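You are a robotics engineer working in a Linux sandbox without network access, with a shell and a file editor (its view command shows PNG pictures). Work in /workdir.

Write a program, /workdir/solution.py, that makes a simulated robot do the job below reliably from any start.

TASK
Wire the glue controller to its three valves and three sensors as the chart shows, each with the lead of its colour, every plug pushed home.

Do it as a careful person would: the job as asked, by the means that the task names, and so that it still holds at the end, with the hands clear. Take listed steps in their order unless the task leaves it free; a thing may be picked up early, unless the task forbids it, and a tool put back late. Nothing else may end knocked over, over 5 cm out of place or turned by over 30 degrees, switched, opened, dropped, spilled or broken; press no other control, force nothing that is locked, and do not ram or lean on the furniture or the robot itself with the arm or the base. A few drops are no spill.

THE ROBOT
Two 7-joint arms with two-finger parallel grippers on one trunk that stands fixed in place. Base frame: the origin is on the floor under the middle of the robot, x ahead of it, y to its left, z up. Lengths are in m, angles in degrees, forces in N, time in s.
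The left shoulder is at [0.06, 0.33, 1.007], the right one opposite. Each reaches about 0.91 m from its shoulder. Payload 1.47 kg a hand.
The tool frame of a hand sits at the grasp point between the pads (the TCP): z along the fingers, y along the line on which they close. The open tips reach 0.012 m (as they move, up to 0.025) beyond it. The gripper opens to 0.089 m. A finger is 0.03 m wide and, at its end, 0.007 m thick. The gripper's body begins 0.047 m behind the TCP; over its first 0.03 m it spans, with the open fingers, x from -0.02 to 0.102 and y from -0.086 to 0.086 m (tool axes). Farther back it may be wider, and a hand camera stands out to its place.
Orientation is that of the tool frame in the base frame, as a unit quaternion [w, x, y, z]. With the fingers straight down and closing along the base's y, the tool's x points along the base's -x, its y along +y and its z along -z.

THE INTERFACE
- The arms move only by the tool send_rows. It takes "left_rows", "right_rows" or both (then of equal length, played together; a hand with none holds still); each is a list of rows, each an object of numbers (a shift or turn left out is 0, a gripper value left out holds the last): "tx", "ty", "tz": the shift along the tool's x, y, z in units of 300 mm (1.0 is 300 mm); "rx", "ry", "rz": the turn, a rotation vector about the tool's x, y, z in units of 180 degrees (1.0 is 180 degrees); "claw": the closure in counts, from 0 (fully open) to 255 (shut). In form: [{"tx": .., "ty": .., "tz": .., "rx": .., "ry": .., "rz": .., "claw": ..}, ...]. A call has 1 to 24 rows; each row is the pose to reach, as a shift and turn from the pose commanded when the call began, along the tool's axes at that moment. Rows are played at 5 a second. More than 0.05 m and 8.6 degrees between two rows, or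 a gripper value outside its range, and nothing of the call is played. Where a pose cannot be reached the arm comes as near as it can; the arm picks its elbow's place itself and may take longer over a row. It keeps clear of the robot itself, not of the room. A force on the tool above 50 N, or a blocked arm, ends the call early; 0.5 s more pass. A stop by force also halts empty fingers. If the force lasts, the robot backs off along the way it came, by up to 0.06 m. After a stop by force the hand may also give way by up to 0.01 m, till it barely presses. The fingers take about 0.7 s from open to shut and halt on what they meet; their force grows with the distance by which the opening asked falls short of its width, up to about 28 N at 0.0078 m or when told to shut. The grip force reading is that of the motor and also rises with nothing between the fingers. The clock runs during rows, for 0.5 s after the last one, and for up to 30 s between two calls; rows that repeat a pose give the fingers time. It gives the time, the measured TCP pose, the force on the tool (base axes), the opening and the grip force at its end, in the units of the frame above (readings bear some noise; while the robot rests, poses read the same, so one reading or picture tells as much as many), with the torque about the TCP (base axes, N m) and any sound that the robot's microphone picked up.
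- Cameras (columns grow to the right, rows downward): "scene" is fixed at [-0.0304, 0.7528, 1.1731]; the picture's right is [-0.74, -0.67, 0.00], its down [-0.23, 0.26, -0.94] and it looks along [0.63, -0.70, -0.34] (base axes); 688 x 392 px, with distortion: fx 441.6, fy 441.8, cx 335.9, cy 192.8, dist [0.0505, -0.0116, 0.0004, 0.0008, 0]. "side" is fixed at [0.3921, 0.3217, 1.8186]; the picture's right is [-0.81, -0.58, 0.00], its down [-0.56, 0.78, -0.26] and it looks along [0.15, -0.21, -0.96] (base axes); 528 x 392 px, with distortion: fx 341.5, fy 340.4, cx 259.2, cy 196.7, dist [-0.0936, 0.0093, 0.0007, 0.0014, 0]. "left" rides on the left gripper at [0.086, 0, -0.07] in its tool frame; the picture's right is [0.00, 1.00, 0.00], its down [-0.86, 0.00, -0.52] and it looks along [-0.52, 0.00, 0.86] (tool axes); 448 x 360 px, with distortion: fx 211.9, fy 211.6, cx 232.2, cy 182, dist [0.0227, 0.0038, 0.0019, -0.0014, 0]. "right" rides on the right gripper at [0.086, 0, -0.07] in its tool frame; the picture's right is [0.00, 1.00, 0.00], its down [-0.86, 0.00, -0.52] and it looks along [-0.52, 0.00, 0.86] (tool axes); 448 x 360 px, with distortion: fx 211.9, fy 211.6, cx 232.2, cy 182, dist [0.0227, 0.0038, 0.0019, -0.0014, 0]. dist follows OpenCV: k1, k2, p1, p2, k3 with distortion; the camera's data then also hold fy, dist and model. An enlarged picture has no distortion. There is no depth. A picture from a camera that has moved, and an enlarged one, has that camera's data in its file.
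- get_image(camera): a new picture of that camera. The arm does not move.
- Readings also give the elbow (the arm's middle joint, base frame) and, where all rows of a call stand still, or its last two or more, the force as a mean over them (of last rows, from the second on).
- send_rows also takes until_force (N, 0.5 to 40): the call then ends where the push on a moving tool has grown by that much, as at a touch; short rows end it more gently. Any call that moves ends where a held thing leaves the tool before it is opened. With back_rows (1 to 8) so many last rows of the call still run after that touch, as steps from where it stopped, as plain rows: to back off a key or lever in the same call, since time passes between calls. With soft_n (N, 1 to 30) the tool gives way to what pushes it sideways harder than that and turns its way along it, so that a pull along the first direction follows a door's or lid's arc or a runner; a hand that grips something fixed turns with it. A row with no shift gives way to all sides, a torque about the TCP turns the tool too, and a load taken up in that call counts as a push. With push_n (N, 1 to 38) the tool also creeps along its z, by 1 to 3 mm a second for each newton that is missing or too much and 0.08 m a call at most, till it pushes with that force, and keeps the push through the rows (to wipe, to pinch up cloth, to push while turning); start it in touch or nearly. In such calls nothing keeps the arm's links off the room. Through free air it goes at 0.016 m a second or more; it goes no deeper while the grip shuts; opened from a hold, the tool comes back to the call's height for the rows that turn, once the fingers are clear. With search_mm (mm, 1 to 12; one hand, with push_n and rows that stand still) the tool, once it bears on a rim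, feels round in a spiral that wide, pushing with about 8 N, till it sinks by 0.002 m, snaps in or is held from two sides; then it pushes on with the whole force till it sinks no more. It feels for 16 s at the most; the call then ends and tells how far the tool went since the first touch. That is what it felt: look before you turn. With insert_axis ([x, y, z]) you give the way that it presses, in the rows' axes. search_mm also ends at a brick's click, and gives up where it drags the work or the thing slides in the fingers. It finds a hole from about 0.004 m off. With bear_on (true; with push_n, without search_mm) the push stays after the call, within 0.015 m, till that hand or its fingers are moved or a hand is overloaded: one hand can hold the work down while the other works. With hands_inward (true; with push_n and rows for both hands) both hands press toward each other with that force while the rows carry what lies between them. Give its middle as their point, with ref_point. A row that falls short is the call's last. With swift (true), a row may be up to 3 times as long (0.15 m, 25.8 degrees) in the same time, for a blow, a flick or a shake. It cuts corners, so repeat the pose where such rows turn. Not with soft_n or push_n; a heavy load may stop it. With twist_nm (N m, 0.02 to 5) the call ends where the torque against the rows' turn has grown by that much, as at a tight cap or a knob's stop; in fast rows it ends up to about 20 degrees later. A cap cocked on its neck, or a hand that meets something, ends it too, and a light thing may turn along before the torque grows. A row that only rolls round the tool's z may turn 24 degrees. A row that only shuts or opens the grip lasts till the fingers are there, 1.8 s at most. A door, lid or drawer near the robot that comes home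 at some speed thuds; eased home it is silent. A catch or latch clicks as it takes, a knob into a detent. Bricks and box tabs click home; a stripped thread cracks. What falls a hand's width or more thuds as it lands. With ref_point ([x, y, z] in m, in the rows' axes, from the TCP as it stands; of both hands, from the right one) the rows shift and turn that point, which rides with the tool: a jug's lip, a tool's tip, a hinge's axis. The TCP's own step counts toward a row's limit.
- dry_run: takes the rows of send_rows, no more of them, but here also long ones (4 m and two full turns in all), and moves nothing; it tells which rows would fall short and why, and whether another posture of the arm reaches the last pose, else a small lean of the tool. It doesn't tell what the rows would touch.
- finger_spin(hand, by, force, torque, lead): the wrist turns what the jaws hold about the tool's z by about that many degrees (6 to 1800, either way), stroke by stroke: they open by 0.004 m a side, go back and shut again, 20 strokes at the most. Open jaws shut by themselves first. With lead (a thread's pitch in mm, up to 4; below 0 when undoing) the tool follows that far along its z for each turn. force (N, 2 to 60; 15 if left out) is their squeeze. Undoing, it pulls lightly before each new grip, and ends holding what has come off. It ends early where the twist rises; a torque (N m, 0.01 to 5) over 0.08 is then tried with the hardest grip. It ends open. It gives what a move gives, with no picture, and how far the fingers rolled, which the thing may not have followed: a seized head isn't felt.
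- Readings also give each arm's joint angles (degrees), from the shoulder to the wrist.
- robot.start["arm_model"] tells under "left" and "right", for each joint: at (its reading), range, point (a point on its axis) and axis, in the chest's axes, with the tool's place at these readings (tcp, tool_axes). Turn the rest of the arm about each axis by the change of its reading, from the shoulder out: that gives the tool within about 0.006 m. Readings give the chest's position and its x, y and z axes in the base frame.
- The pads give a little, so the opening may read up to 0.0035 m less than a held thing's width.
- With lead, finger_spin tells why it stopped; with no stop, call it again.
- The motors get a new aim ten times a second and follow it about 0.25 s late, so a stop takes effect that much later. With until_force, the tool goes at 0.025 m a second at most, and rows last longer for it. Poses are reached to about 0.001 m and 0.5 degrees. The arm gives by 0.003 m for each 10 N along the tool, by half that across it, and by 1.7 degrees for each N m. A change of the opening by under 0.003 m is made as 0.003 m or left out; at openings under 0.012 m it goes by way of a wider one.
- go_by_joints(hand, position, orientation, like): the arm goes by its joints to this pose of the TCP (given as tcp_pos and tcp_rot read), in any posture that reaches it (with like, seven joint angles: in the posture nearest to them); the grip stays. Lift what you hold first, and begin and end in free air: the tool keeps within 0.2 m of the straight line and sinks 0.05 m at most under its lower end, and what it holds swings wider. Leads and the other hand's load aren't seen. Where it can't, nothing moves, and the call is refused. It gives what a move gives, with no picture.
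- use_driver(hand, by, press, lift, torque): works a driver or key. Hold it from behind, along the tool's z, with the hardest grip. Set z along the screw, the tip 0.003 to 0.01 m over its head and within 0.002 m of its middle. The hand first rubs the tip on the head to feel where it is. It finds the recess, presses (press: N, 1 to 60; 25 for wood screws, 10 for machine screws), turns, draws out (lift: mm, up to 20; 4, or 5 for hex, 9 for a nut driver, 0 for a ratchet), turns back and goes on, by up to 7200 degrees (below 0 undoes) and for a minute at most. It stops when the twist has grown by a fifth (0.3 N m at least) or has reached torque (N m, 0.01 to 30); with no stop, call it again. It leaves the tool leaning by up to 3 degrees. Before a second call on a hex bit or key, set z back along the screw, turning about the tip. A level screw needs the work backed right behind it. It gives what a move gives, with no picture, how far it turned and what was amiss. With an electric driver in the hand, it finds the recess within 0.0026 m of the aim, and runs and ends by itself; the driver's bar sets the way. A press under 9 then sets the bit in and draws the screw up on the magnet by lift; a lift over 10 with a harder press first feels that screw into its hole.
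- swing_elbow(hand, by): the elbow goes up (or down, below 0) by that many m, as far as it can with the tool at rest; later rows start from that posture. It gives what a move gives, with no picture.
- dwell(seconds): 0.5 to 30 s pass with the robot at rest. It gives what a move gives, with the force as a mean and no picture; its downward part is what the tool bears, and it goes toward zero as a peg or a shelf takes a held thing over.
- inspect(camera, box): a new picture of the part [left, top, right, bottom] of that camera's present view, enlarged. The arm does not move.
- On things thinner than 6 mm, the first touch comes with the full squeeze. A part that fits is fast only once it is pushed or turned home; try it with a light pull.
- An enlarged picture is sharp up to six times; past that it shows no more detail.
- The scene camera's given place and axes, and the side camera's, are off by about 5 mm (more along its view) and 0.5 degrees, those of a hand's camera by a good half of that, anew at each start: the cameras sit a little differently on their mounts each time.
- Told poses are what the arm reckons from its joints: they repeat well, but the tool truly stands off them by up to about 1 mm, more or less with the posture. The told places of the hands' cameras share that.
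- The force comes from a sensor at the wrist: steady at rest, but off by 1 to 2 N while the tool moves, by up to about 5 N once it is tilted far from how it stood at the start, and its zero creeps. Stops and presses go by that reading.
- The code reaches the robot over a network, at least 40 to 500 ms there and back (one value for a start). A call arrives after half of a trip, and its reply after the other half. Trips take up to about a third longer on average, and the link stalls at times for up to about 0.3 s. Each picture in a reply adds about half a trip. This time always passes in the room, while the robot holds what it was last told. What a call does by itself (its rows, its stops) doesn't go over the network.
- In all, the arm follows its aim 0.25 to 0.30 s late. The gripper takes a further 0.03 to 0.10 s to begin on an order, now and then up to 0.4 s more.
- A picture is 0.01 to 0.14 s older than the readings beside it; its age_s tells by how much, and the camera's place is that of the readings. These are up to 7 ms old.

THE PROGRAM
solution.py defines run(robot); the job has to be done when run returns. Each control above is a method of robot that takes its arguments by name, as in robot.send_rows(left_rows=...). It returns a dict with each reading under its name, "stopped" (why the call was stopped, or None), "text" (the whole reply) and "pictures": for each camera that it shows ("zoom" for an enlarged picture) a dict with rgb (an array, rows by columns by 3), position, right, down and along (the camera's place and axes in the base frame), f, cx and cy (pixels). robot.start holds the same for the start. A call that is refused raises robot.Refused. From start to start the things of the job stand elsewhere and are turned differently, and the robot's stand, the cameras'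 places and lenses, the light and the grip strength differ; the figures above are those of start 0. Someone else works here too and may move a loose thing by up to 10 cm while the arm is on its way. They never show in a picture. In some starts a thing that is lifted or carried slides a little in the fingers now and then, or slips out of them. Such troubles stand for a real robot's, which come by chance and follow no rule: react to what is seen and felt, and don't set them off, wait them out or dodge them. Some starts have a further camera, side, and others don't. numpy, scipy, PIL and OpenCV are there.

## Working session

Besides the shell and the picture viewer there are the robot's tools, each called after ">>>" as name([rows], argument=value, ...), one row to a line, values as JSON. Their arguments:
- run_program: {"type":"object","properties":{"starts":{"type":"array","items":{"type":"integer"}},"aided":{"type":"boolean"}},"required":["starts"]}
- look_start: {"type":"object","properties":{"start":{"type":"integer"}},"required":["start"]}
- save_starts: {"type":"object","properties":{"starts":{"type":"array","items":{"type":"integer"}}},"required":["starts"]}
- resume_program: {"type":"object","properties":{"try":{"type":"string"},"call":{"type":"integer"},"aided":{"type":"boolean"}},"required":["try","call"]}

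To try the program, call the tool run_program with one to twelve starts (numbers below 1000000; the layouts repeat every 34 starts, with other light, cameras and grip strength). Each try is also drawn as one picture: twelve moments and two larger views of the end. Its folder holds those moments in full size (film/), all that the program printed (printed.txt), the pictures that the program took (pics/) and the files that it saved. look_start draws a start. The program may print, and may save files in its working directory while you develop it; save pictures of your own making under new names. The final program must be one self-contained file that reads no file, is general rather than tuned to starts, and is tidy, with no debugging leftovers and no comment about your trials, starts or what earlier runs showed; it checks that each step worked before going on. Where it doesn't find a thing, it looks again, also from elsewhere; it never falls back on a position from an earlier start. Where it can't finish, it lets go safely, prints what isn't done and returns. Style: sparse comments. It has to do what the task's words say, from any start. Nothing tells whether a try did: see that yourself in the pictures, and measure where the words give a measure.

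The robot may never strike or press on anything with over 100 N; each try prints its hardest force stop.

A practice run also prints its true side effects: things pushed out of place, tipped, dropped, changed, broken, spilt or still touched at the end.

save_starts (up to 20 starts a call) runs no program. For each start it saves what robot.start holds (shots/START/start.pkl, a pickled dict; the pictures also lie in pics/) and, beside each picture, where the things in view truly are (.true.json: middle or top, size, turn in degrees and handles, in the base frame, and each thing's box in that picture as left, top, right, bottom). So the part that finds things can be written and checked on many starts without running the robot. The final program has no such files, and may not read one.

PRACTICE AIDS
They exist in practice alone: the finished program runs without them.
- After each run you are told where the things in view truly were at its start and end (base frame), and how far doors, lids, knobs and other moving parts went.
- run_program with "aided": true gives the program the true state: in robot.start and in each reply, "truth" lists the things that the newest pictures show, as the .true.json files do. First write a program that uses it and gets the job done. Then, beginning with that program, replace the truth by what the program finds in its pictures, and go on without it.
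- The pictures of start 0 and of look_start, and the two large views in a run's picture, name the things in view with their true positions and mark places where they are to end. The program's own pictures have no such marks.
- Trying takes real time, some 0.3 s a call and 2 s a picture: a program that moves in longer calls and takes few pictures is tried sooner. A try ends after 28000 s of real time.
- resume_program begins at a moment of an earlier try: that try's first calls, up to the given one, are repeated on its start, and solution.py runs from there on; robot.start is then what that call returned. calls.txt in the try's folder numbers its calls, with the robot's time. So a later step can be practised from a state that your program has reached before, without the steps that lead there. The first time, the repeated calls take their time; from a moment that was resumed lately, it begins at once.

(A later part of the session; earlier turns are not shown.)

View /workdir/runs/015_start0/film.png

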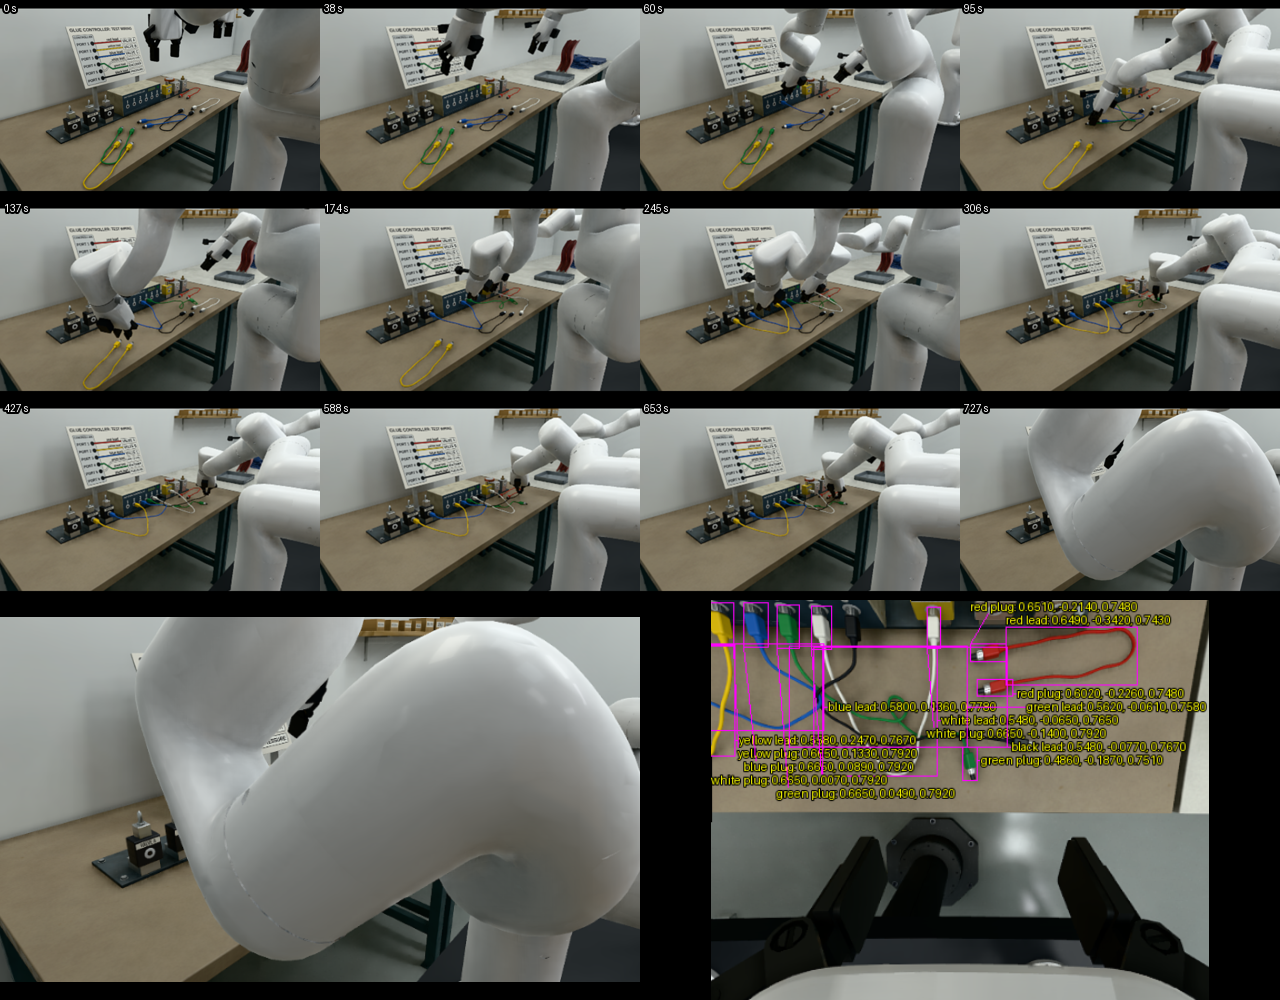

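```bash
cd /workdir; grep -v '   mv' runs/015_start0/log.txt | cut -c1-200 | tail -n +121 | grep -v 'hover\|closed\|grip (' | head -70; grep '\[11[6-9] \|\[12[0-2] ' runs/015_start0/log.txt | cut -c1-260
```

```text
[358 447] lay down (array([ 0.115 , -0.36  ,  0.0075]), np.float64(-70.08907459685305))
[367 458] MAP red:(79 -295 103),(31 -283 103) gre:(195 -256 -166) bla:(117 -334 -84)
[368 458] STEP black left pressure cost 2.7 [ 0.1167 -0.3342  0.0075] -84.3565 Grip(cost=0.0, shift=0, lift=0.0, roll=0.0, opening=29, rough=False)
[375 469] lay down (array([ 0.16  , -0.36  ,  0.0075]), np.float64(-70.08907459685305))
[384 480] MAP red:(79 -295 103),(31 -283 103) gre:(195 -257 -167) bla:(164 -341 -99)
[385 480] STEP black left pressure cost 3.1 [ 0.1638 -0.3409  0.0075] -98.6605 Grip(cost=0.0, shift=0, lift=0.0, roll=0.0, opening=29, rough=False)
[392 492] lay down (array([ 0.115 , -0.36  ,  0.0075]), np.float64(-70.08907459685305))
[401 504] MAP red:(79 -295 103),(31 -283 103) gre:(194 -258 -167) bla:(118 -335 -86)
[402 504] STEP black left pressure cost 2.7 [ 0.1178 -0.3347  0.0075] -86.3312 Grip(cost=0.0, shift=0, lift=0.0, roll=0.0, opening=29, rough=False)
[409 515] lay down (array([ 0.16  , -0.36  ,  0.0075]), np.float64(-70.08907459685305))
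[418 526] MAP red:(79 -295 103),(31 -283 103) gre:(195 -257 -167) bla:(163 -343 -98)
[419 526] STEP black left pressure cost 3.1 [ 0.1634 -0.3428  0.0075] -97.6241 Grip(cost=0.0, shift=0, lift=0.0, roll=0.0, opening=29, rough=False)
[426 539] lay down (array([ 0.115 , -0.36  ,  0.0075]), np.float64(-70.08907459685305))
[435 550] MAP red:(79 -295 103),(31 -283 103) gre:(195 -257 -167) bla:(118 -333 -84)
[436 550] STEP black left pressure cost 2.7 [ 0.1178 -0.3328  0.0075] -84.4763 Grip(cost=0.0, shift=0, lift=0.0, roll=0.0, opening=29, rough=False)
[443 562] lay down (array([ 0.16  , -0.36  ,  0.0075]), np.float64(-70.08907459685305))
[452 573] MAP red:(79 -296 103),(31 -284 102) gre:(195 -257 -167) bla:(161 -337 -97)
[453 573] STEP black left pressure cost 3.1 [ 0.1613 -0.3374  0.0075] -97.3884 Grip(cost=0.0, shift=0, lift=0.0, roll=0.0, opening=29, rough=False)
[460 585] lay down (array([ 0.115 , -0.36  ,  0.0075]), np.float64(-70.08907459685305))
[469 597] MAP red:(79 -295 103),(31 -283 103) gre:(195 -258 -167) bla:(118 -336 -86)
[470 597] STEP black left pressure cost 2.7 [ 0.1175 -0.3357  0.0075] -85.7006 Grip(cost=0.0, shift=0, lift=0.0, roll=0.0, opening=29, rough=False)
[477 608] lay down (array([ 0.16  , -0.36  ,  0.0075]), np.float64(-70.08907459685305))
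[486 619] MAP red:(79 -295 103),(31 -283 103) gre:(195 -256 -166) bla:(160 -337 -97)
[487 619] STEP black left pressure cost 3.1 [ 0.1602 -0.3373  0.0075] -97.2873 Grip(cost=0.0, shift=0, lift=0.0, roll=0.0, opening=29, rough=False)
[494 630] lay down (array([ 0.115 , -0.36  ,  0.0075]), np.float64(-70.08907459685305))
[503 642] MAP red:(79 -295 103),(31 -284 103) gre:(195 -257 -167) bla:(116 -327 -83)
[504 642] STEP black left pressure cost 2.7 [ 0.1163 -0.3274  0.0075] -82.6994 Grip(cost=0.0, shift=0, lift=0.0, roll=0.0, opening=29, rough=False)
[511 654] lay down (array([ 0.16  , -0.36  ,  0.0075]), np.float64(-70.08907459685305))
[520 666] MAP red:(79 -295 103),(31 -283 102) gre:(195 -256 -167) bla:(164 -342 -98)
[521 666] STEP black left pressure cost 3.1 [ 0.1636 -0.3423  0.0075] -97.5441 Grip(cost=0.0, shift=0, lift=0.0, roll=0.0, opening=29, rough=False)
[527 674] pick failed 0.0742 None
[534 681] MAP red:(79 -295 103),(31 -283 102) gre:(195 -257 -167) bla:(163 -342 -98)
[535 681] STEP black left pressure cost 3.4 [ 0.1634 -0.3419  0.0075] -98.1857 Grip(cost=0.3, shift=0, lift=0.0, roll=0.0, opening=22, rough=False)
[541 691] pick failed 0.0743 None
[548 697] MAP red:(79 -295 103),(31 -284 103) gre:(195 -257 -167) bla:(163 -342 -98)
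[549 697] STEP black left pressure cost 3.6 [ 0.1634 -0.3423  0.0075] -98.1329 Grip(cost=0.5, shift=3, lift=0.0, roll=0.0, opening=22, rough=False)
[555 706] pick failed 0.0707 None
[562 711] MAP red:(79 -295 103),(31 -284 103) gre:(195 -257 -167) bla:(164 -342 -98)
[563 711] STEP black left pressure cost 3.6 [ 0.1635 -0.3421  0.0075] -97.6544 Grip(cost=0.5, shift=-3, lift=0.0, roll=0.0, opening=22, rough=False)
[569 721] pick failed 0.0702 None
[576 726] MAP red:(79 -295 103),(31 -283 103) gre:(195 -257 -168) bla:(163 -342 -98)
[116 143]    mv l [0.512, 0.379, 0.771, -67.427, 30.0, 0.0] err  F [-0.3, -0.4, -0.4] w 0.0151 [130, -22, -145, 134, 37, 30, -118]  
[116 143] closed 0.0151 short -0.0007 None
[117 145]    mv l [0.586, 0.36, 0.815, -0.089, 30.0, 0.0] err [-60.3, 16.1, 24.8, -55.4, 0.2, 0.7] F [-0.3, -0.4, -0.4] w 0.0000 [129, -9, -142, 136, 44, 33, -107] stopped in row 6 (left hand): the held thing left the tool; the commanded pose is now the  
[117 145]    mv r [0.521, 0.07, 0.89, -0.089, 30.0, 30.0] err [-18.8, -114.0, 30.2, 0.1, 0.1, -4.1] F [0.2, -0.2, -0.7] w 0.0288 [131, -1, -93, 143, 32, -2, 12] stopped in row 6 (left hand): the held thing left the tool; the commanded pose is now the  
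[118 147]    mv l [0.436, 0.329, 1.04, -0.089, 22.0, 0.0] err  F [-0.1, -0.2, -0.5] w 0.0888 [127, 52, -140, 142, 42, 64, -33]  
[118 147]    mv r [0.435, -0.191, 1.04, -0.089, 22.0, 0.0] err  F [1.1, -0.2, -0.2] w 0.0888 [146, 48, -134, 139, 35, 59, -6]  
[122 147] MAP red:(80 -296 103),(31 -284 103) yel:(159 292 -72),(209 279 -68) gre:(122 -256 2) whi:(192 -180 90),(242 -180 89) bla:(226 -104 -87),(189 -83 -93)
```

```bash
cd /workdir; grep -v '   mv' runs/015_start1/log.txt | cut -c1-250 | grep -v 'closed\|grip (' | head -70
```

```text
[20 27] MAP red:(128 -212 114),(82 -192 113) yel:(231 242 -92),(182 240 -92) blu:(37 52 104),(86 39 105) gre:(89 264 -122),(47 238 -122) whi:(175 -250 85),(225 -247 86) bla:(233 -157 -102),(183 -167 -102)
[22 36] touch left [np.float64(0.7404)] 0.7378 [ 0.3 -0.9  0.3]
[25 43] touch right [np.float64(0.7404), np.float64(0.7401)] 0.7378 [-0.5 -0.5  1.9]
[26 44] rig [ 0.5813 -0.0303  0.7918] -0.0986 [ 1.2936  2.5777  1.261   3.5893  5.4598 -3.9062] [ 0.4188 -2.5661 -5.8363  4.3285 -0.9881 -3.3395]
[31 48] MAP red:(127 -211 113),(81 -191 113) yel:(181 241 -92),(231 241 -92) blu:(85 39 105),(37 51 105) gre:(89 264 -122),(47 237 -123) whi:(224 -246 85),(174 -249 86) bla:(232 -156 -101),(183 -171 -102)
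[32 48] STEP white right photo eye cost 1.4 [ 0.1736 -0.2491  0.0075] 85.6460 Grip(cost=0.0, shift=0, lift=0.0, roll=0.0, opening=29, rough=False)
[36 59] hover 0.91 [ 0.1736 -0.2483  0.0099] [85.1 -4.2] true-est [0.7, -0.7, -1.7] tilt 0
[42 70] sight est-exp [-1.  -0.3 -1.3 -0.8  1.4] tilt 1.5 socket [0.4 0.3 0. ] [True, True] [0.34 0.6 ] true-est [0.9, 0.3, -1.2] tilt 4
[44 76] PUSH photo eye short 0.4 [-0.4  0.5 -0.1 -0.2 -0.7 -0.1] ['snap']
[51 83] MAP red:(127 -212 113),(81 -191 113) yel:(181 241 -92),(231 242 -92) blu:(37 51 105),(85 39 105) gre:(89 264 -122),(47 237 -122) whi:(254 -197 118) bla:(231 -157 -102),(182 -167 -102)
[52 83] STEP yellow left valve B cost 2.6 [0.1807 0.2411 0.0075] -91.8221 Grip(cost=0.0, shift=0, lift=0.0, roll=0.0, opening=29, rough=False)
[56 94] hover 0.93 [0.1822 0.2417 0.0093] [-91.2   3.3] true-est [0.4, -1.7, -1.1] tilt 0
[62 105] sight est-exp [ 1.5 -0.8  1.6 -0.3 -3. ] tilt -3.0 socket [-0.6 -1.   0. ] [True, True] [0.53 0.61] true-est [0.2, 0.3, -1.3] tilt 0
[64 112] PUSH valve B short -0.1 [ 0.1 -0.  -0.3 -0.1 -0.4  0.1] ['snap']
[71 117] MAP red:(127 -212 113),(81 -192 113) yel:(234 234 -101) blu:(86 39 105),(37 52 104) gre:(89 264 -123),(47 237 -123) whi:(254 -197 118) bla:(232 -157 -102),(182 -167 -102)
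[72 117] STEP black right port 6 cost 3.9 [ 0.1822 -0.1669  0.0075] -102.1823 Grip(cost=0.0, shift=0, lift=0.0, roll=0.0, opening=29, rough=False)
[76 128] hover 0.90 [ 0.1822 -0.1663  0.0082] [-102.1    2.8] no truth
[82 138] sight est-exp [-1.7  0.2  1.5 -2.5 -0.3] tilt 0.6 socket [ 0.3 -0.5  0. ] [True, True] [0.28 0.52] no truth
[84 145] PUSH port 6 short 0.4 [-0.4  0.8 -0.5  0.4  0.3  0.3] ['snap']
[91 152] MAP red:(127 -212 113),(82 -191 113) yel:(234 233 -101) blu:(86 39 105),(38 51 103) gre:(90 264 -122),(47 237 -122) whi:(254 -197 118) bla:(232 -157 -100)
[92 152] STEP black left pressure cost 3.7 [ 0.232  -0.1567  0.0075] -100.3792 Grip(cost=0.0, shift=0, lift=0.0, roll=0.0, opening=29, rough=False)
[96 162] hover 0.90 [ 0.2313 -0.1538  0.0079] [-101.1    3.9] no truth
[99 168] lay down (array([ 0.16  , -0.28  ,  0.0075]), np.float64(-70.09864888667316))
[108 181] MAP red:(127 -212 113),(82 -191 113) yel:(234 234 -101) blu:(38 52 105),(86 39 105) gre:(89 264 -122),(47 237 -123) whi:(254 -197 118) bla:(161 -283 -71)
[109 181] STEP black left pressure cost 3.1 [ 0.1611 -0.2827  0.0075] -71.1643 Grip(cost=0.0, shift=0, lift=0.0, roll=0.0, opening=29, rough=False)
[113 193] hover 0.89 [ 0.1609 -0.2809  0.0067] [-70.9   3.6] no truth
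[116 200] lay down (array([ 0.175 , -0.24  ,  0.0075]), np.float64(-70.09864888667316))
[125 212] MAP red:(127 -212 113),(81 -191 113) yel:(234 233 -101) blu:(86 39 105),(38 52 105) gre:(89 264 -122),(47 237 -123) whi:(254 -197 118) bla:(176 -241 -72)
[126 212] STEP black left pressure cost 3.2 [ 0.1757 -0.2414  0.0075] -71.7736 Grip(cost=0.0, shift=0, lift=0.0, roll=0.0, opening=29, rough=False)
[130 224] hover 0.88 [ 0.1752 -0.2405  0.0083] [-71.1   1.3] no truth
[133 230] lay down (array([ 0.205 , -0.2   ,  0.0075]), np.float64(-70.09864888667316))
[142 242] MAP red:(127 -212 113),(82 -191 113) yel:(234 234 -101) blu:(86 39 105),(38 52 104) gre:(89 264 -122),(47 237 -123) whi:(254 -197 119) bla:(207 -206 -84)
[143 242] STEP black left pressure cost 3.5 [ 0.207  -0.206   0.0075] -83.6098 Grip(cost=0.0, shift=0, lift=0.0, roll=0.0, opening=29, rough=False)
[147 252] hover 0.89 [ 0.2068 -0.2038  0.0083] [-82.4   0.8] no truth
[150 257] lay down (array([ 0.16  , -0.28  ,  0.0075]), np.float64(-70.09864888667316))
[159 270] MAP red:(127 -212 113),(82 -191 113) yel:(234 234 -101) blu:(86 39 105),(37 52 105) gre:(89 264 -123),(47 237 -123) whi:(254 -197 118) bla:(161 -282 -71)
[160 270] STEP black left pressure cost 3.1 [ 0.1607 -0.2816  0.0075] -70.7604 Grip(cost=0.0, shift=0, lift=0.0, roll=0.0, opening=29, rough=False)
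[164 280] hover 0.89 [ 0.1601 -0.2801  0.0079] [-70.5   1.3] no truth
[167 286] lay down (array([ 0.175 , -0.24  ,  0.0075]), np.float64(-35.09864888667317))
[176 298] MAP red:(127 -212 113),(82 -191 113) yel:(234 233 -101) blu:(86 39 104),(38 52 105) gre:(89 264 -122),(47 237 -123) whi:(254 -197 118) bla:(174 -244 -68)
[177 298] STEP black left pressure cost 3.2 [ 0.1741 -0.244   0.0075] -68.4407 Grip(cost=0.0, shift=0, lift=0.0, roll=0.0, opening=29, rough=False)
[181 308] hover 0.89 [ 0.1743 -0.2429  0.0076] [-67.7  -0.2] no truth
[184 314] lay down (array([ 0.205 , -0.2   ,  0.0075]), np.float64(-70.09864888667316))
[193 326] MAP red:(127 -212 113),(81 -191 113) yel:(234 233 -101) blu:(38 52 104),(86 39 105) gre:(89 264 -122),(47 237 -123) whi:(254 -197 118) bla:(206 -204 -82)
[194 326] STEP black left pressure cost 3.4 [ 0.206  -0.2043  0.0075] -81.7684 Grip(cost=0.0, shift=0, lift=0.0, roll=0.0, opening=29, rough=False)
[198 335] hover 0.89 [ 0.2058 -0.2034  0.0097] [-80.9  -1.3] no truth
[201 341] lay down (array([ 0.16  , -0.28  ,  0.0075]), np.float64(-70.09864888667316))
[210 354] MAP red:(127 -212 113),(82 -191 113) yel:(234 234 -102) blu:(38 52 104),(86 39 104) gre:(89 264 -123),(48 237 -123) whi:(254 -197 118) bla:(162 -282 -72)
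[211 354] STEP black left pressure cost 3.1 [ 0.1615 -0.2825  0.0075] -71.5944 Grip(cost=0.0, shift=0, lift=0.0, roll=0.0, opening=29, rough=False)
[215 364] hover 0.90 [ 0.1607 -0.281   0.0087] [-70.6   0.3] no truth
[218 371] lay down (array([ 0.175 , -0.24  ,  0.0075]), np.float64(-35.09864888667317))
[227 383] MAP red:(127 -212 114),(82 -191 113) yel:(234 234 -101) blu:(86 40 104),(38 50 104) gre:(89 264 -122),(47 237 -122) whi:(254 -197 118) bla:(174 -245 -69)
[228 383] STEP black left pressure cost 3.2 [ 0.1741 -0.2452  0.0075] -68.7748 Grip(cost=0.0, shift=0, lift=0.0, roll=0.0, opening=29, rough=False)
[232 394] hover 0.90 [ 0.1738 -0.2435  0.0069] [-68.    1.2] no truth
[235 400] lay down (array([ 0.205 , -0.2   ,  0.0075]), np.float64(-70.09864888667316))
[244 411] MAP red:(127 -212 113),(82 -192 113) yel:(234 234 -102) blu:(38 52 105),(86 40 104) gre:(90 264 -122),(47 237 -123) whi:(254 -197 118) bla:(207 -205 -84)
[245 411] STEP black left pressure cost 3.5 [ 0.2072 -0.2051  0.0075] -83.8438 Grip(cost=0.0, shift=0, lift=0.0, roll=0.0, opening=29, rough=False)
[249 422] hover 0.89 [ 0.2065 -0.2045  0.0064] [-82.5   0.4] no truth
[252 428] lay down (array([ 0.16  , -0.28  ,  0.0075]), np.float64(-70.09864888667316))
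[261 442] MAP red:(127 -211 113),(81 -191 113) yel:(234 234 -102) blu:(38 51 104),(86 39 105) gre:(89 264 -122),(47 237 -123) whi:(254 -197 118) bla:(160 -281 -72)
[262 442] STEP black left pressure cost 3.1 [ 0.1603 -0.2812  0.0075] -71.5146 Grip(cost=0.0, shift=0, lift=0.0, roll=0.0, opening=29, rough=False)
[266 453] hover 0.90 [ 0.1599 -0.2798  0.0075] [-71.1   3.9] no truth
[269 460] lay down (array([ 0.175 , -0.24  ,  0.0075]), np.float64(-35.09864888667317))
[278 473] MAP red:(127 -212 113),(82 -191 113) yel:(234 233 -101) blu:(38 50 104),(86 39 105) gre:(89 264 -122),(47 237 -122) whi:(254 -197 118) bla:(175 -246 -68)
[279 473] STEP black left pressure cost 3.2 [ 0.1748 -0.2455  0.0075] -67.9710 Grip(cost=0.0, shift=0, lift=0.0, roll=0.0, opening=29, rough=False)
[283 484] hover 0.91 [ 0.1743 -0.2442  0.0079] [-68.    1.9] no truth
[286 490] lay down (array([ 0.205 , -0.2   ,  0.0075]), np.float64(-70.09864888667316))
[295 502] MAP red:(127 -212 113),(82 -191 113) yel:(234 234 -101) blu:(86 39 104),(38 52 105) gre:(89 264 -122),(48 237 -122) whi:(254 -197 118) bla:(207 -205 -84)
[296 502] STEP black left pressure cost 3.5 [ 0.207  -0.2049  0.0075] -83.8561 Grip(cost=0.0, shift=0, lift=0.0, roll=0.0, opening=29, rough=False)
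[300 513] hover 0.90 [ 0.2065 -0.2042  0.0063] [-83.3   0.9] no truth
```

```bash
cd /workdir; grep -v '   mv' runs/015_start2/log.txt | cut -c1-210 | sed -e 's/Grip(cost=//; s/np.float64//g; s/, rough=False//' | grep -v 'closed\|grip (0.0' | head -130
```

```text
[20 24] MAP red:(63 -253 95),(113 -258 95) yel:(223 198 -88),(173 202 -87) blu:(143 11 82),(94 4 81) gre:(124 83 -55),(84 113 -55) whi:(191 -233 74),(240 -220 74) bla:(249 -116 -86),(199 -112 -86)
[22 33] touch left [(0.7395)] 0.7376 [-0.9  0.2  0.7]
[25 39] touch right [(0.7395), (0.7403)] 0.7376 [-0.4  0.4  1.1]
[26 41] rig [0.6307 0.0706 0.7915] -0.0029 [ 3.1547 -4.2903  4.0902  3.2407  3.344  -0.5462] [ 1.3321  0.6314 -3.8394  1.5718  1.5409  1.2479]
[31 44] MAP red:(112 -257 94),(62 -252 94) yel:(222 198 -88),(172 202 -88) blu:(93 5 82),(143 11 82) gre:(124 84 -55),(83 113 -54) whi:(191 -232 75),(239 -220 74) bla:(248 -116 -86),(198 -112 -86)
[32 44] STEP green left port 4 cost 1.0 [0.0832 0.1129 0.0075] -53.8918 0.0, shift=0, lift=0.0, roll=0.0, opening=29)
[36 52] hover 0.98 [0.0847 0.1129 0.0085] [-54.8   0.2] true-est [1.9, 0.5, 0.0] tilt 0
[42 60] sight est-exp [ 0.2 -0.9 -1.  -0.   1.8] tilt 1.6 socket [ 1.8 -1.   0. ] [True, True] [0.64 0.48] true-est [-1.2, 0.6, 1.1] tilt 0
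[44 66] PUSH port 4 short -0.0 [ 0.  -0.3 -0.8  0.1 -0.6 -0. ] ['snap']
[51 71] MAP red:(112 -257 95),(62 -253 94) yel:(222 198 -88),(173 201 -88) blu:(93 4 80),(117 1 65) gre:(109 69 79) whi:(191 -233 74),(239 -220 75) bla:(248 -116 -85),(198 -112 -87)
[52 71] STEP yellow left valve B cost 2.6 [0.1726 0.2007 0.0075] -87.6111 0.0, shift=0, lift=0.0, roll=0.0, opening=29)
[56 80] hover 0.91 [0.1748 0.2019 0.0096] [-86.9   3.4] true-est [3.0, -0.5, -1.1] tilt 0
[62 90] sight est-exp [ 2.6 -1.6 -0.4  0.  -5.4] tilt -5.1 socket [ 1.3 -0.7  0. ] [True, True] [0.66 0.55] true-est [-0.4, 0.8, -0.3] tilt -3
[64 96] PUSH valve B short -0.4 [ 0.4 -0.3 -0.4 -0.4 -0.1  0.1] ['snap']
[71 101] MAP red:(62 -253 94),(112 -257 94) yel:(222 194 -93) blu:(92 4 79),(117 1 66) gre:(108 69 80) whi:(191 -233 75),(239 -219 74) bla:(248 -115 -87),(198 -112 -86)
[72 101] STEP yellow left port 2 cost 3.6 [0.222  0.1936 0.0075] -92.6435 0.0, shift=0, lift=0.0, roll=0.0, opening=29)
[76 110] hover 0.92 [0.2245 0.1944 0.009 ] [-91.9   1.3] true-est [2.7, -1.0, -0.5] tilt 0
[82 120] sight est-exp [ 1.2 -1.6  0.1  0.5  0.5] tilt 0.8 socket [ 2.  -1.2  0. ] [True, True] [0.63 0.59] true-est [-0.6, 1.2, 1.1] tilt 0
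[84 126] PUSH port 2 short -0.5 [ 0.5 -0.3  0.3 -0.1 -0.2 -0.3] ['snap']
[91 131] MAP red:(112 -258 95),(62 -253 95) blu:(93 4 79),(117 1 66) gre:(109 68 80) whi:(191 -233 74),(239 -220 74) bla:(248 -116 -86),(198 -112 -87)
[92 131] STEP white right photo eye cost 2.7 [ 0.1906 -0.2327  0.0075] 74.3333 0.0, shift=0, lift=0.0, roll=0.0, opening=29)
[96 138] hover 0.91 [ 0.1901 -0.2326  0.0095] [74.6 -3.7] true-est [0.4, -0.0, -1.0] tilt 0
[102 148] sight est-exp [ 0.5 -0.1  0.  -0.7  1.4] tilt 1.6 socket [-0.1 -0.3  0. ] [True, True] [0.44 0.69] true-est [0.8, -0.2, -0.6] tilt 4
[104 153] PUSH photo eye short 3.2 [-3.2  0.1 -0.8  0.6 -0.4 -0.1] ['']
[107 156] sight est-exp [-0.2  0.2  0.6 -0.8  1.8] tilt 3.5 socket [-0.1 -0.3  0. ] [True, True] [0.39 0.65] true-est [1.5, -0.3, -0.5] tilt 6
[109 161] PUSH photo eye short -0.1 [ 0.1  0.9 -0.   0.   0.1  0.1] ['snap']
[116 166] MAP red:(62 -252 94),(113 -257 93) blu:(93 4 80),(117 2 66) gre:(109 69 80) whi:(256 -199 117) bla:(248 -115 -87),(198 -112 -86)
[117 166] STEP green left encoder cost 3.6 [0.1088 0.0688 0.0075] 79.6774 0.0, shift=0, lift=0.0, roll=0.0, opening=29)
[121 174] hover 0.85 [0.1066 0.0698 0.0105] [80.9  0.2] true-est [-2.2, -1.5, -1.9] tilt 0
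[124 180] lay down (array([0.16  , 0.02  , 0.0075]), (69.99709585753232))
[133 190] MAP red:(62 -253 94),(113 -257 92) blu:(92 3 77),(112 1 70) gre:(157 23 108) whi:(256 -199 117) bla:(248 -116 -86),(-4 391 56)
[134 190] STEP white right port 5 cost 4.1 [ 0.2563 -0.1986  0.0075] 116.8372 0.0, shift=0, lift=0.0, roll=0.0, opening=29)
[138 199] hover 0.91 [ 0.2554 -0.1995  0.0101] [118.2  -2. ] true-est [0.6, 0.8, -1.6] tilt 0
[144 209] sight est-exp [-1.3 -0.9 -0.5 -0.9  0.4] tilt 0.8 socket [-0.2 -1.3  0. ] [True, True] [0.51 0.67] true-est [1.4, -0.1, -0.2] tilt 2
[146 215] PUSH port 5 short -0.0 [ 0.   0.1  0.2 -0.1 -0.  -0.2] ['snap']
[153 220] MAP red:(62 -253 94),(112 -257 94) blu:(92 4 79),(110 -2 61) gre:(126 24 88) bla:(248 -116 -86),(208 -119 -84)
[154 220] STEP red right port 1 cost 3.9 [ 0.1118 -0.2573  0.0075] 94.3008 0.0, shift=0, lift=0.0, roll=0.0, opening=29)
[158 228] hover 0.94 [ 0.1116 -0.2584  0.0089] [94.8  0.9] true-est [0.8, 0.7, -0.4] tilt 0
[162 237] lay down (array([ 0.19  , -0.32  ,  0.0075]), (-0.0029041424676883904))
[171 249] MAP red:(62 -246 -18),(187 -339 -65) blu:(91 4 80),(104 19 73) gre:(122 30 89) bla:(249 -115 -89),(195 -101 -86)
[172 249] STEP red left port 1 cost 3.3 [ 0.1869 -0.3393  0.0075] -65.0139 0.0, shift=0, lift=0.0, roll=0.0, opening=29)
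[176 258] hover 0.95 [ 0.187  -0.3389  0.0095] [-65.5   2.4] true-est [1.3, 0.3, -1.0] tilt 0
[182 268] sight est-exp [ 0.  -1.7  0.   1.3 -5.7] tilt -5.5 socket [ 2.5 -1.7  0. ] [True, True] [0.51 0.54] true-est [-1.3, 1.0, -0.1] tilt -3
[184 273] PUSH port 1 short 0.3 [-0.3 -0.4 -0.1 -0.  -0.  -0.1] ['snap']
[191 278] MAP red:(77 -213 -63) blu:(91 3 81),(104 18 73) gre:(114 54 86) bla:(209 -81 -62),(181 -82 -71)
[192 278] STEP red left valve A cost 4.7 [ 0.0768 -0.2126  0.0075] -63.4706 2.5, shift=20, lift=0, roll=0.0, opening=22, rough=True)
[196 287] hover 0.88 [ 0.0774 -0.2124  0.0112] [-63.4   0.3] true-est [1.7, -0.3, -2.7] tilt 0
[196 287] grip (3.5, 3.5, shift=-30, lift=-0.5, roll=0.0, opening=16, rough=True))
[199 291] lay down (array([0.1   , 0.36  , 0.0075]), (-0.0029041424676883904))
[209 306] MAP red:(110 324 33) blu:(90 3 81),(103 19 73) gre:(113 52 86) bla:(186 -82 -73),(210 -70 -59)
[210 306] STEP red left valve A cost 0.9 [0.1101 0.3241 0.0075] 33.1983 0.0, shift=0, lift=0.0, roll=0.0, opening=29)
[214 314] hover 0.76 [0.1088 0.3236 0.0134] [33.4 -0.6] true-est [-1.9, -0.2, -1.9] tilt 0
[214 314] grip (3.38, 0.5, shift=-3, lift=0.0, roll=0.0, opening=22))
[220 322] sight est-exp [ 2.3 -1.5 -4.5  1.4 -0.2] tilt -0.4 socket [ 2.6 -2.   0. ] [True, True] [0.38 0.62] true-est [-0.6, 1.2, -1.0] tilt 3
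[222 328] PUSH valve A short 3.4 [-3.4  0.4 -1.   0.3 -0.7 -0.1] ['']
[225 330] sight est-exp [-1.7 -0.3  0.5  0.7 -1.2] tilt -0.7 socket [ 2.5 -1.7  0. ] [True, True] [0.44 0.57] true-est [-0.6, 1.8, -1.2] tilt 4
[227 335] PUSH valve A short 4.2 [-4.2 -0.4  0.2  0.  -0.3  0.1] ['']
[230 337] sight est-exp [ 0.5 -0.3 -0.1  0.2 -2.8] tilt -3.3 socket [ 2.6 -1.9  0. ] [True, True] [0.46 0.54] true-est [-1.3, 2.2, -1.6] tilt 2
[232 343] PUSH valve A short 4.0 [-4.  -0.   0.1  0.   0.2  0. ] ['']
[233 345] lay down (array([0.13  , 0.36  , 0.0075]), (34.99709585753231))
[242 355] MAP red:(130 349 45) blu:(92 2 83),(103 19 72) gre:(113 52 85) bla:(185 -82 -74),(209 -71 -60)
[243 355] STEP red left valve A cost 2.5 [0.1298 0.3494 0.0075] 45.2121 0.0, shift=0, lift=0.0, roll=0.0, opening=29)
[247 362] hover 0.86 [0.1294 0.3499 0.0127] [46.6  0.7] true-est [-1.4, -0.5, -3.2] tilt 0
[253 370] sight est-exp [ 0.8 -1.  -3.8  0.3 -4.3] tilt -4.2 socket [ 2.6 -2.   0. ] [True, True] [0.45 0.58] true-est [-1.4, 0.4, -0.5] tilt 0
[255 376] PUSH valve A short 0.8 [-0.8  0.3 -1.1  0.2 -0.5 -0.2] ['snap']
[262 381] MAP blu:(91 4 81),(103 19 73) gre:(112 52 85) bla:(185 -82 -74),(209 -71 -59)
[263 381] STEP black right port 6 cost 5.9 [ 0.1852 -0.0824  0.0075] -73.6259 1.0, shift=0, lift=3.8, roll=0.0, opening=24)
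[267 389] hover 0.68 [ 0.1854 -0.082   0.0071] [-74.6   1.4] no truth
[267 389] grip (8.806666666666667, 2.5, shift=20, lift=3.8, roll=0.0, opening=22, rough=True))
[269 393] pick failed 0.0031 None
[276 398] MAP blu:(91 1 83),(103 18 73) gre:(113 52 86) bla:(186 -82 -73),(208 -72 -56)
[277 398] STEP blue left port 3 cost 4.5 [0.0912 0.0014 0.0075] 83.0844 1.0, shift=0, lift=3.8, roll=0.0, opening=24)
[281 406] hover 0.68 [0.0905 0.0038 0.0147] [85.2 14.8] true-est [-0.2, -1.5, -6.2] tilt 0
[281 406] grip (8.65, 3.5, shift=-30, lift=-0.5, roll=0.0, opening=16, rough=True))
[286 410] MAP blu:(91 3 77),(104 19 72) gre:(113 52 86) bla:(186 -83 -73),(209 -71 -59)
[287 410] STEP green right encoder cost 6.2 [0.1132 0.0522 0.0075] 85.7932 1.0, shift=0, lift=3.8, roll=0.0, opening=24)
[291 418] hover 0.92 [0.1138 0.0511 0.0124] [84.7 -2.9] true-est [1.0, 1.2, -3.9] tilt -1
[291 418] grip (2.5, 2.5, shift=20, lift=0, roll=0.0, opening=22, rough=True))
[293 423] pick failed 0.0036 None
[300 429] MAP blu:(91 4 82),(104 19 72) gre:(113 52 85) bla:(186 -82 -72),(208 -72 -55)
[301 429] STEP black right port 6 cost 4.7 [ 0.1857 -0.0822  0.0075] -72.4789 1.0, shift=0, lift=3.8, roll=0.0, opening=24)
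[305 437] hover 0.69 [ 0.1859 -0.0819  0.0088] [-73.9   4.1] no truth
[305 437] grip ((10.5), 1.0, shift=0, lift=3.8, roll=0.0, opening=24))
[310 440] MAP blu:(92 4 83),(104 19 72) gre:(113 52 85) bla:(185 -83 -74),(209 -71 -59)
[311 440] STEP green right encoder cost 6.9 [0.1129 0.0523 0.0075] 85.2789 2.5, shift=20, lift=3.8, roll=0.0, opening=22, rough=True)
[315 448] hover 0.93 [0.1138 0.0517 0.0106] [84.8 -2.7] true-est [1.0, 0.7, -2.1] tilt -1
[315 448] grip ((2.5), 2.5, shift=20, lift=3.8, roll=0.0, opening=22, rough=True))
[317 452] pick failed 0.0029 None
[324 458] MAP blu:(91 4 81),(104 19 72) gre:(113 52 85) bla:(186 -83 -73),(208 -72 -56)
[325 458] STEP black right port 6 cost 7.4 [ 0.1855 -0.0826  0.0075] -73.2349 2.5, shift=20, lift=0, roll=0.0, opening=22, rough=True)
[329 466] hover 0.68 [ 0.1851 -0.0826  0.006 ] [-74.9   1.5] no truth
[329 466] grip (11.755, 2.5, shift=10, lift=3.8, roll=0.0, opening=22, rough=True))
[334 469] MAP blu:(91 4 82),(103 19 73) gre:(113 52 86) bla:(185 -83 -74),(209 -72 -58)
[335 469] STEP green right encoder cost 6.9 [0.1128 0.0525 0.0075] 85.5252 1.0, shift=0, lift=3.8, roll=0.0, opening=24)
[339 477] hover 0.92 [0.1134 0.0514 0.01  ] [84.9 -3. ] true-est [0.7, 0.9, -1.5] tilt -1
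[339 477] grip ((5.5), 2.5, shift=20, lift=0, roll=0.0, opening=22, rough=True))
[341 481] pick failed 0.0022 None
[348 486] MAP blu:(104 19 73),(92 3 81) gre:(113 52 86) bla:(186 -83 -74),(210 -71 -60)
[349 486] STEP green right encoder cost 6.3 [0.1132 0.0523 0.0075] 85.7185 1.0, shift=0, lift=3.8, roll=0.0, opening=24)
[353 494] hover 0.92 [0.1137 0.0519 0.0104] [84.9 -2. ] true-est [1.0, 0.5, -1.9] tilt -1
[353 494] grip ((5.5), 2.5, shift=20, lift=3.8, roll=0.0, opening=22, rough=True))
[355 498] pick failed 0.0024 None
[362 504] MAP blu:(91 4 83),(104 19 72) gre:(113 52 85) bla:(186 -83 -73),(211 -70 -62)
[363 504] STEP black right pressure cost 4.0 [ 0.211  -0.0701  0.0075] -62.1934 0.3, shift=0, lift=0.0, roll=0.0, opening=22)
[367 511] hover 0.59 [ 0.2102 -0.07    0.0086] [-56.8   1.3] no truth
[367 511] grip (3.75, 3.5, shift=-30, lift=-0.5, roll=0.0, opening=16, rough=True))
[369 516] pick failed 0.0031 None
[376 521] MAP blu:(91 4 81),(104 19 76) gre:(112 53 85) bla:(186 -83 -73),(208 -73 -55)
[377 521] STEP green right encoder cost 6.0 [0.1122 0.0532 0.0075] 84.9051 1.0, shift=0, lift=3.8, roll=0.0, opening=24)
[381 530] hover 0.92 [0.1129 0.0528 0.0102] [84.8 -1.7] true-est [0.1, 0.6, -1.7] tilt 0
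[381 530] grip (6.14, 2.5, shift=10, lift=0, roll=0.0, opening=22, rough=True))
[383 534] pick failed 0.0057 None
[390 539] MAP blu:(90 1 83),(102 17 74) gre:(111 55 85) bla:(187 -83 -71),(208 -73 -55)
[391 539] STEP green right encoder cost 6.7 [0.1115 0.0549 0.0075] 84.5997 1.0, shift=0, lift=3.8, roll=0.0, opening=24)
[395 547] hover 0.96 [0.1122 0.0542 0.0095] [84.3 -0.1] true-est [0.4, 0.1, -1.0] tilt 0
[395 547] grip (5.435, 2.5, shift=10, lift=3.8, roll=0.0, opening=22, rough=True))
[397 551] pick failed 0.0031 None
[404 557] MAP blu:(88 3 80),(101 18 71) gre:(111 55 84) bla:(186 -83 -73),(209 -71 -60)
[405 557] STEP blue left port 3 cost 6.9 [0.0878 0.0026 0.0075] 79.9629 3.5, shift=-30, lift=-0.5, roll=0.0, opening=16, rough=True)
[409 565] hover 0.34 [0.0974 0.0078 0.0549] [ 72.2 -11.2] true-est [-4.3, 9.5, -44.4] tilt -3
[409 565] grip None
[414 569] MAP blu:(88 2 80),(101 18 71) gre:(112 55 85) bla:(186 -83 -73),(210 -71 -61)
[415 569] STEP green right encoder cost 6.5 [0.1119 0.0547 0.0075] 85.0422 1.0, shift=0, lift=3.8, roll=0.0, opening=24)
[419 577] hover 0.94 [0.1121 0.0538 0.0104] [83.9 -2.1] true-est [0.4, 0.6, -1.8] tilt 0
[419 577] grip ((7.955), 2.5, shift=10, lift=0, roll=0.0, opening=22, rough=True))
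[421 581] pick failed 0.0022 None
[428 588] MAP blu:(84 2 78),(100 17 67) gre:(110 55 87) bla:(186 -83 -72),(209 -71 -59)
[429 588] STEP blue left port 3 cost 9.1 [0.0844 0.0021 0.0075] 78.2677 3.5, shift=-20, lift=-0.5, roll=0.0, opening=16, rough=True)
[433 596] hover 0.31 [0.0951 0.0072 0.0487] [68.5 -9. ] true-est [-4.7, 8.1, -40.1] tilt 0
[433 596] grip None
```

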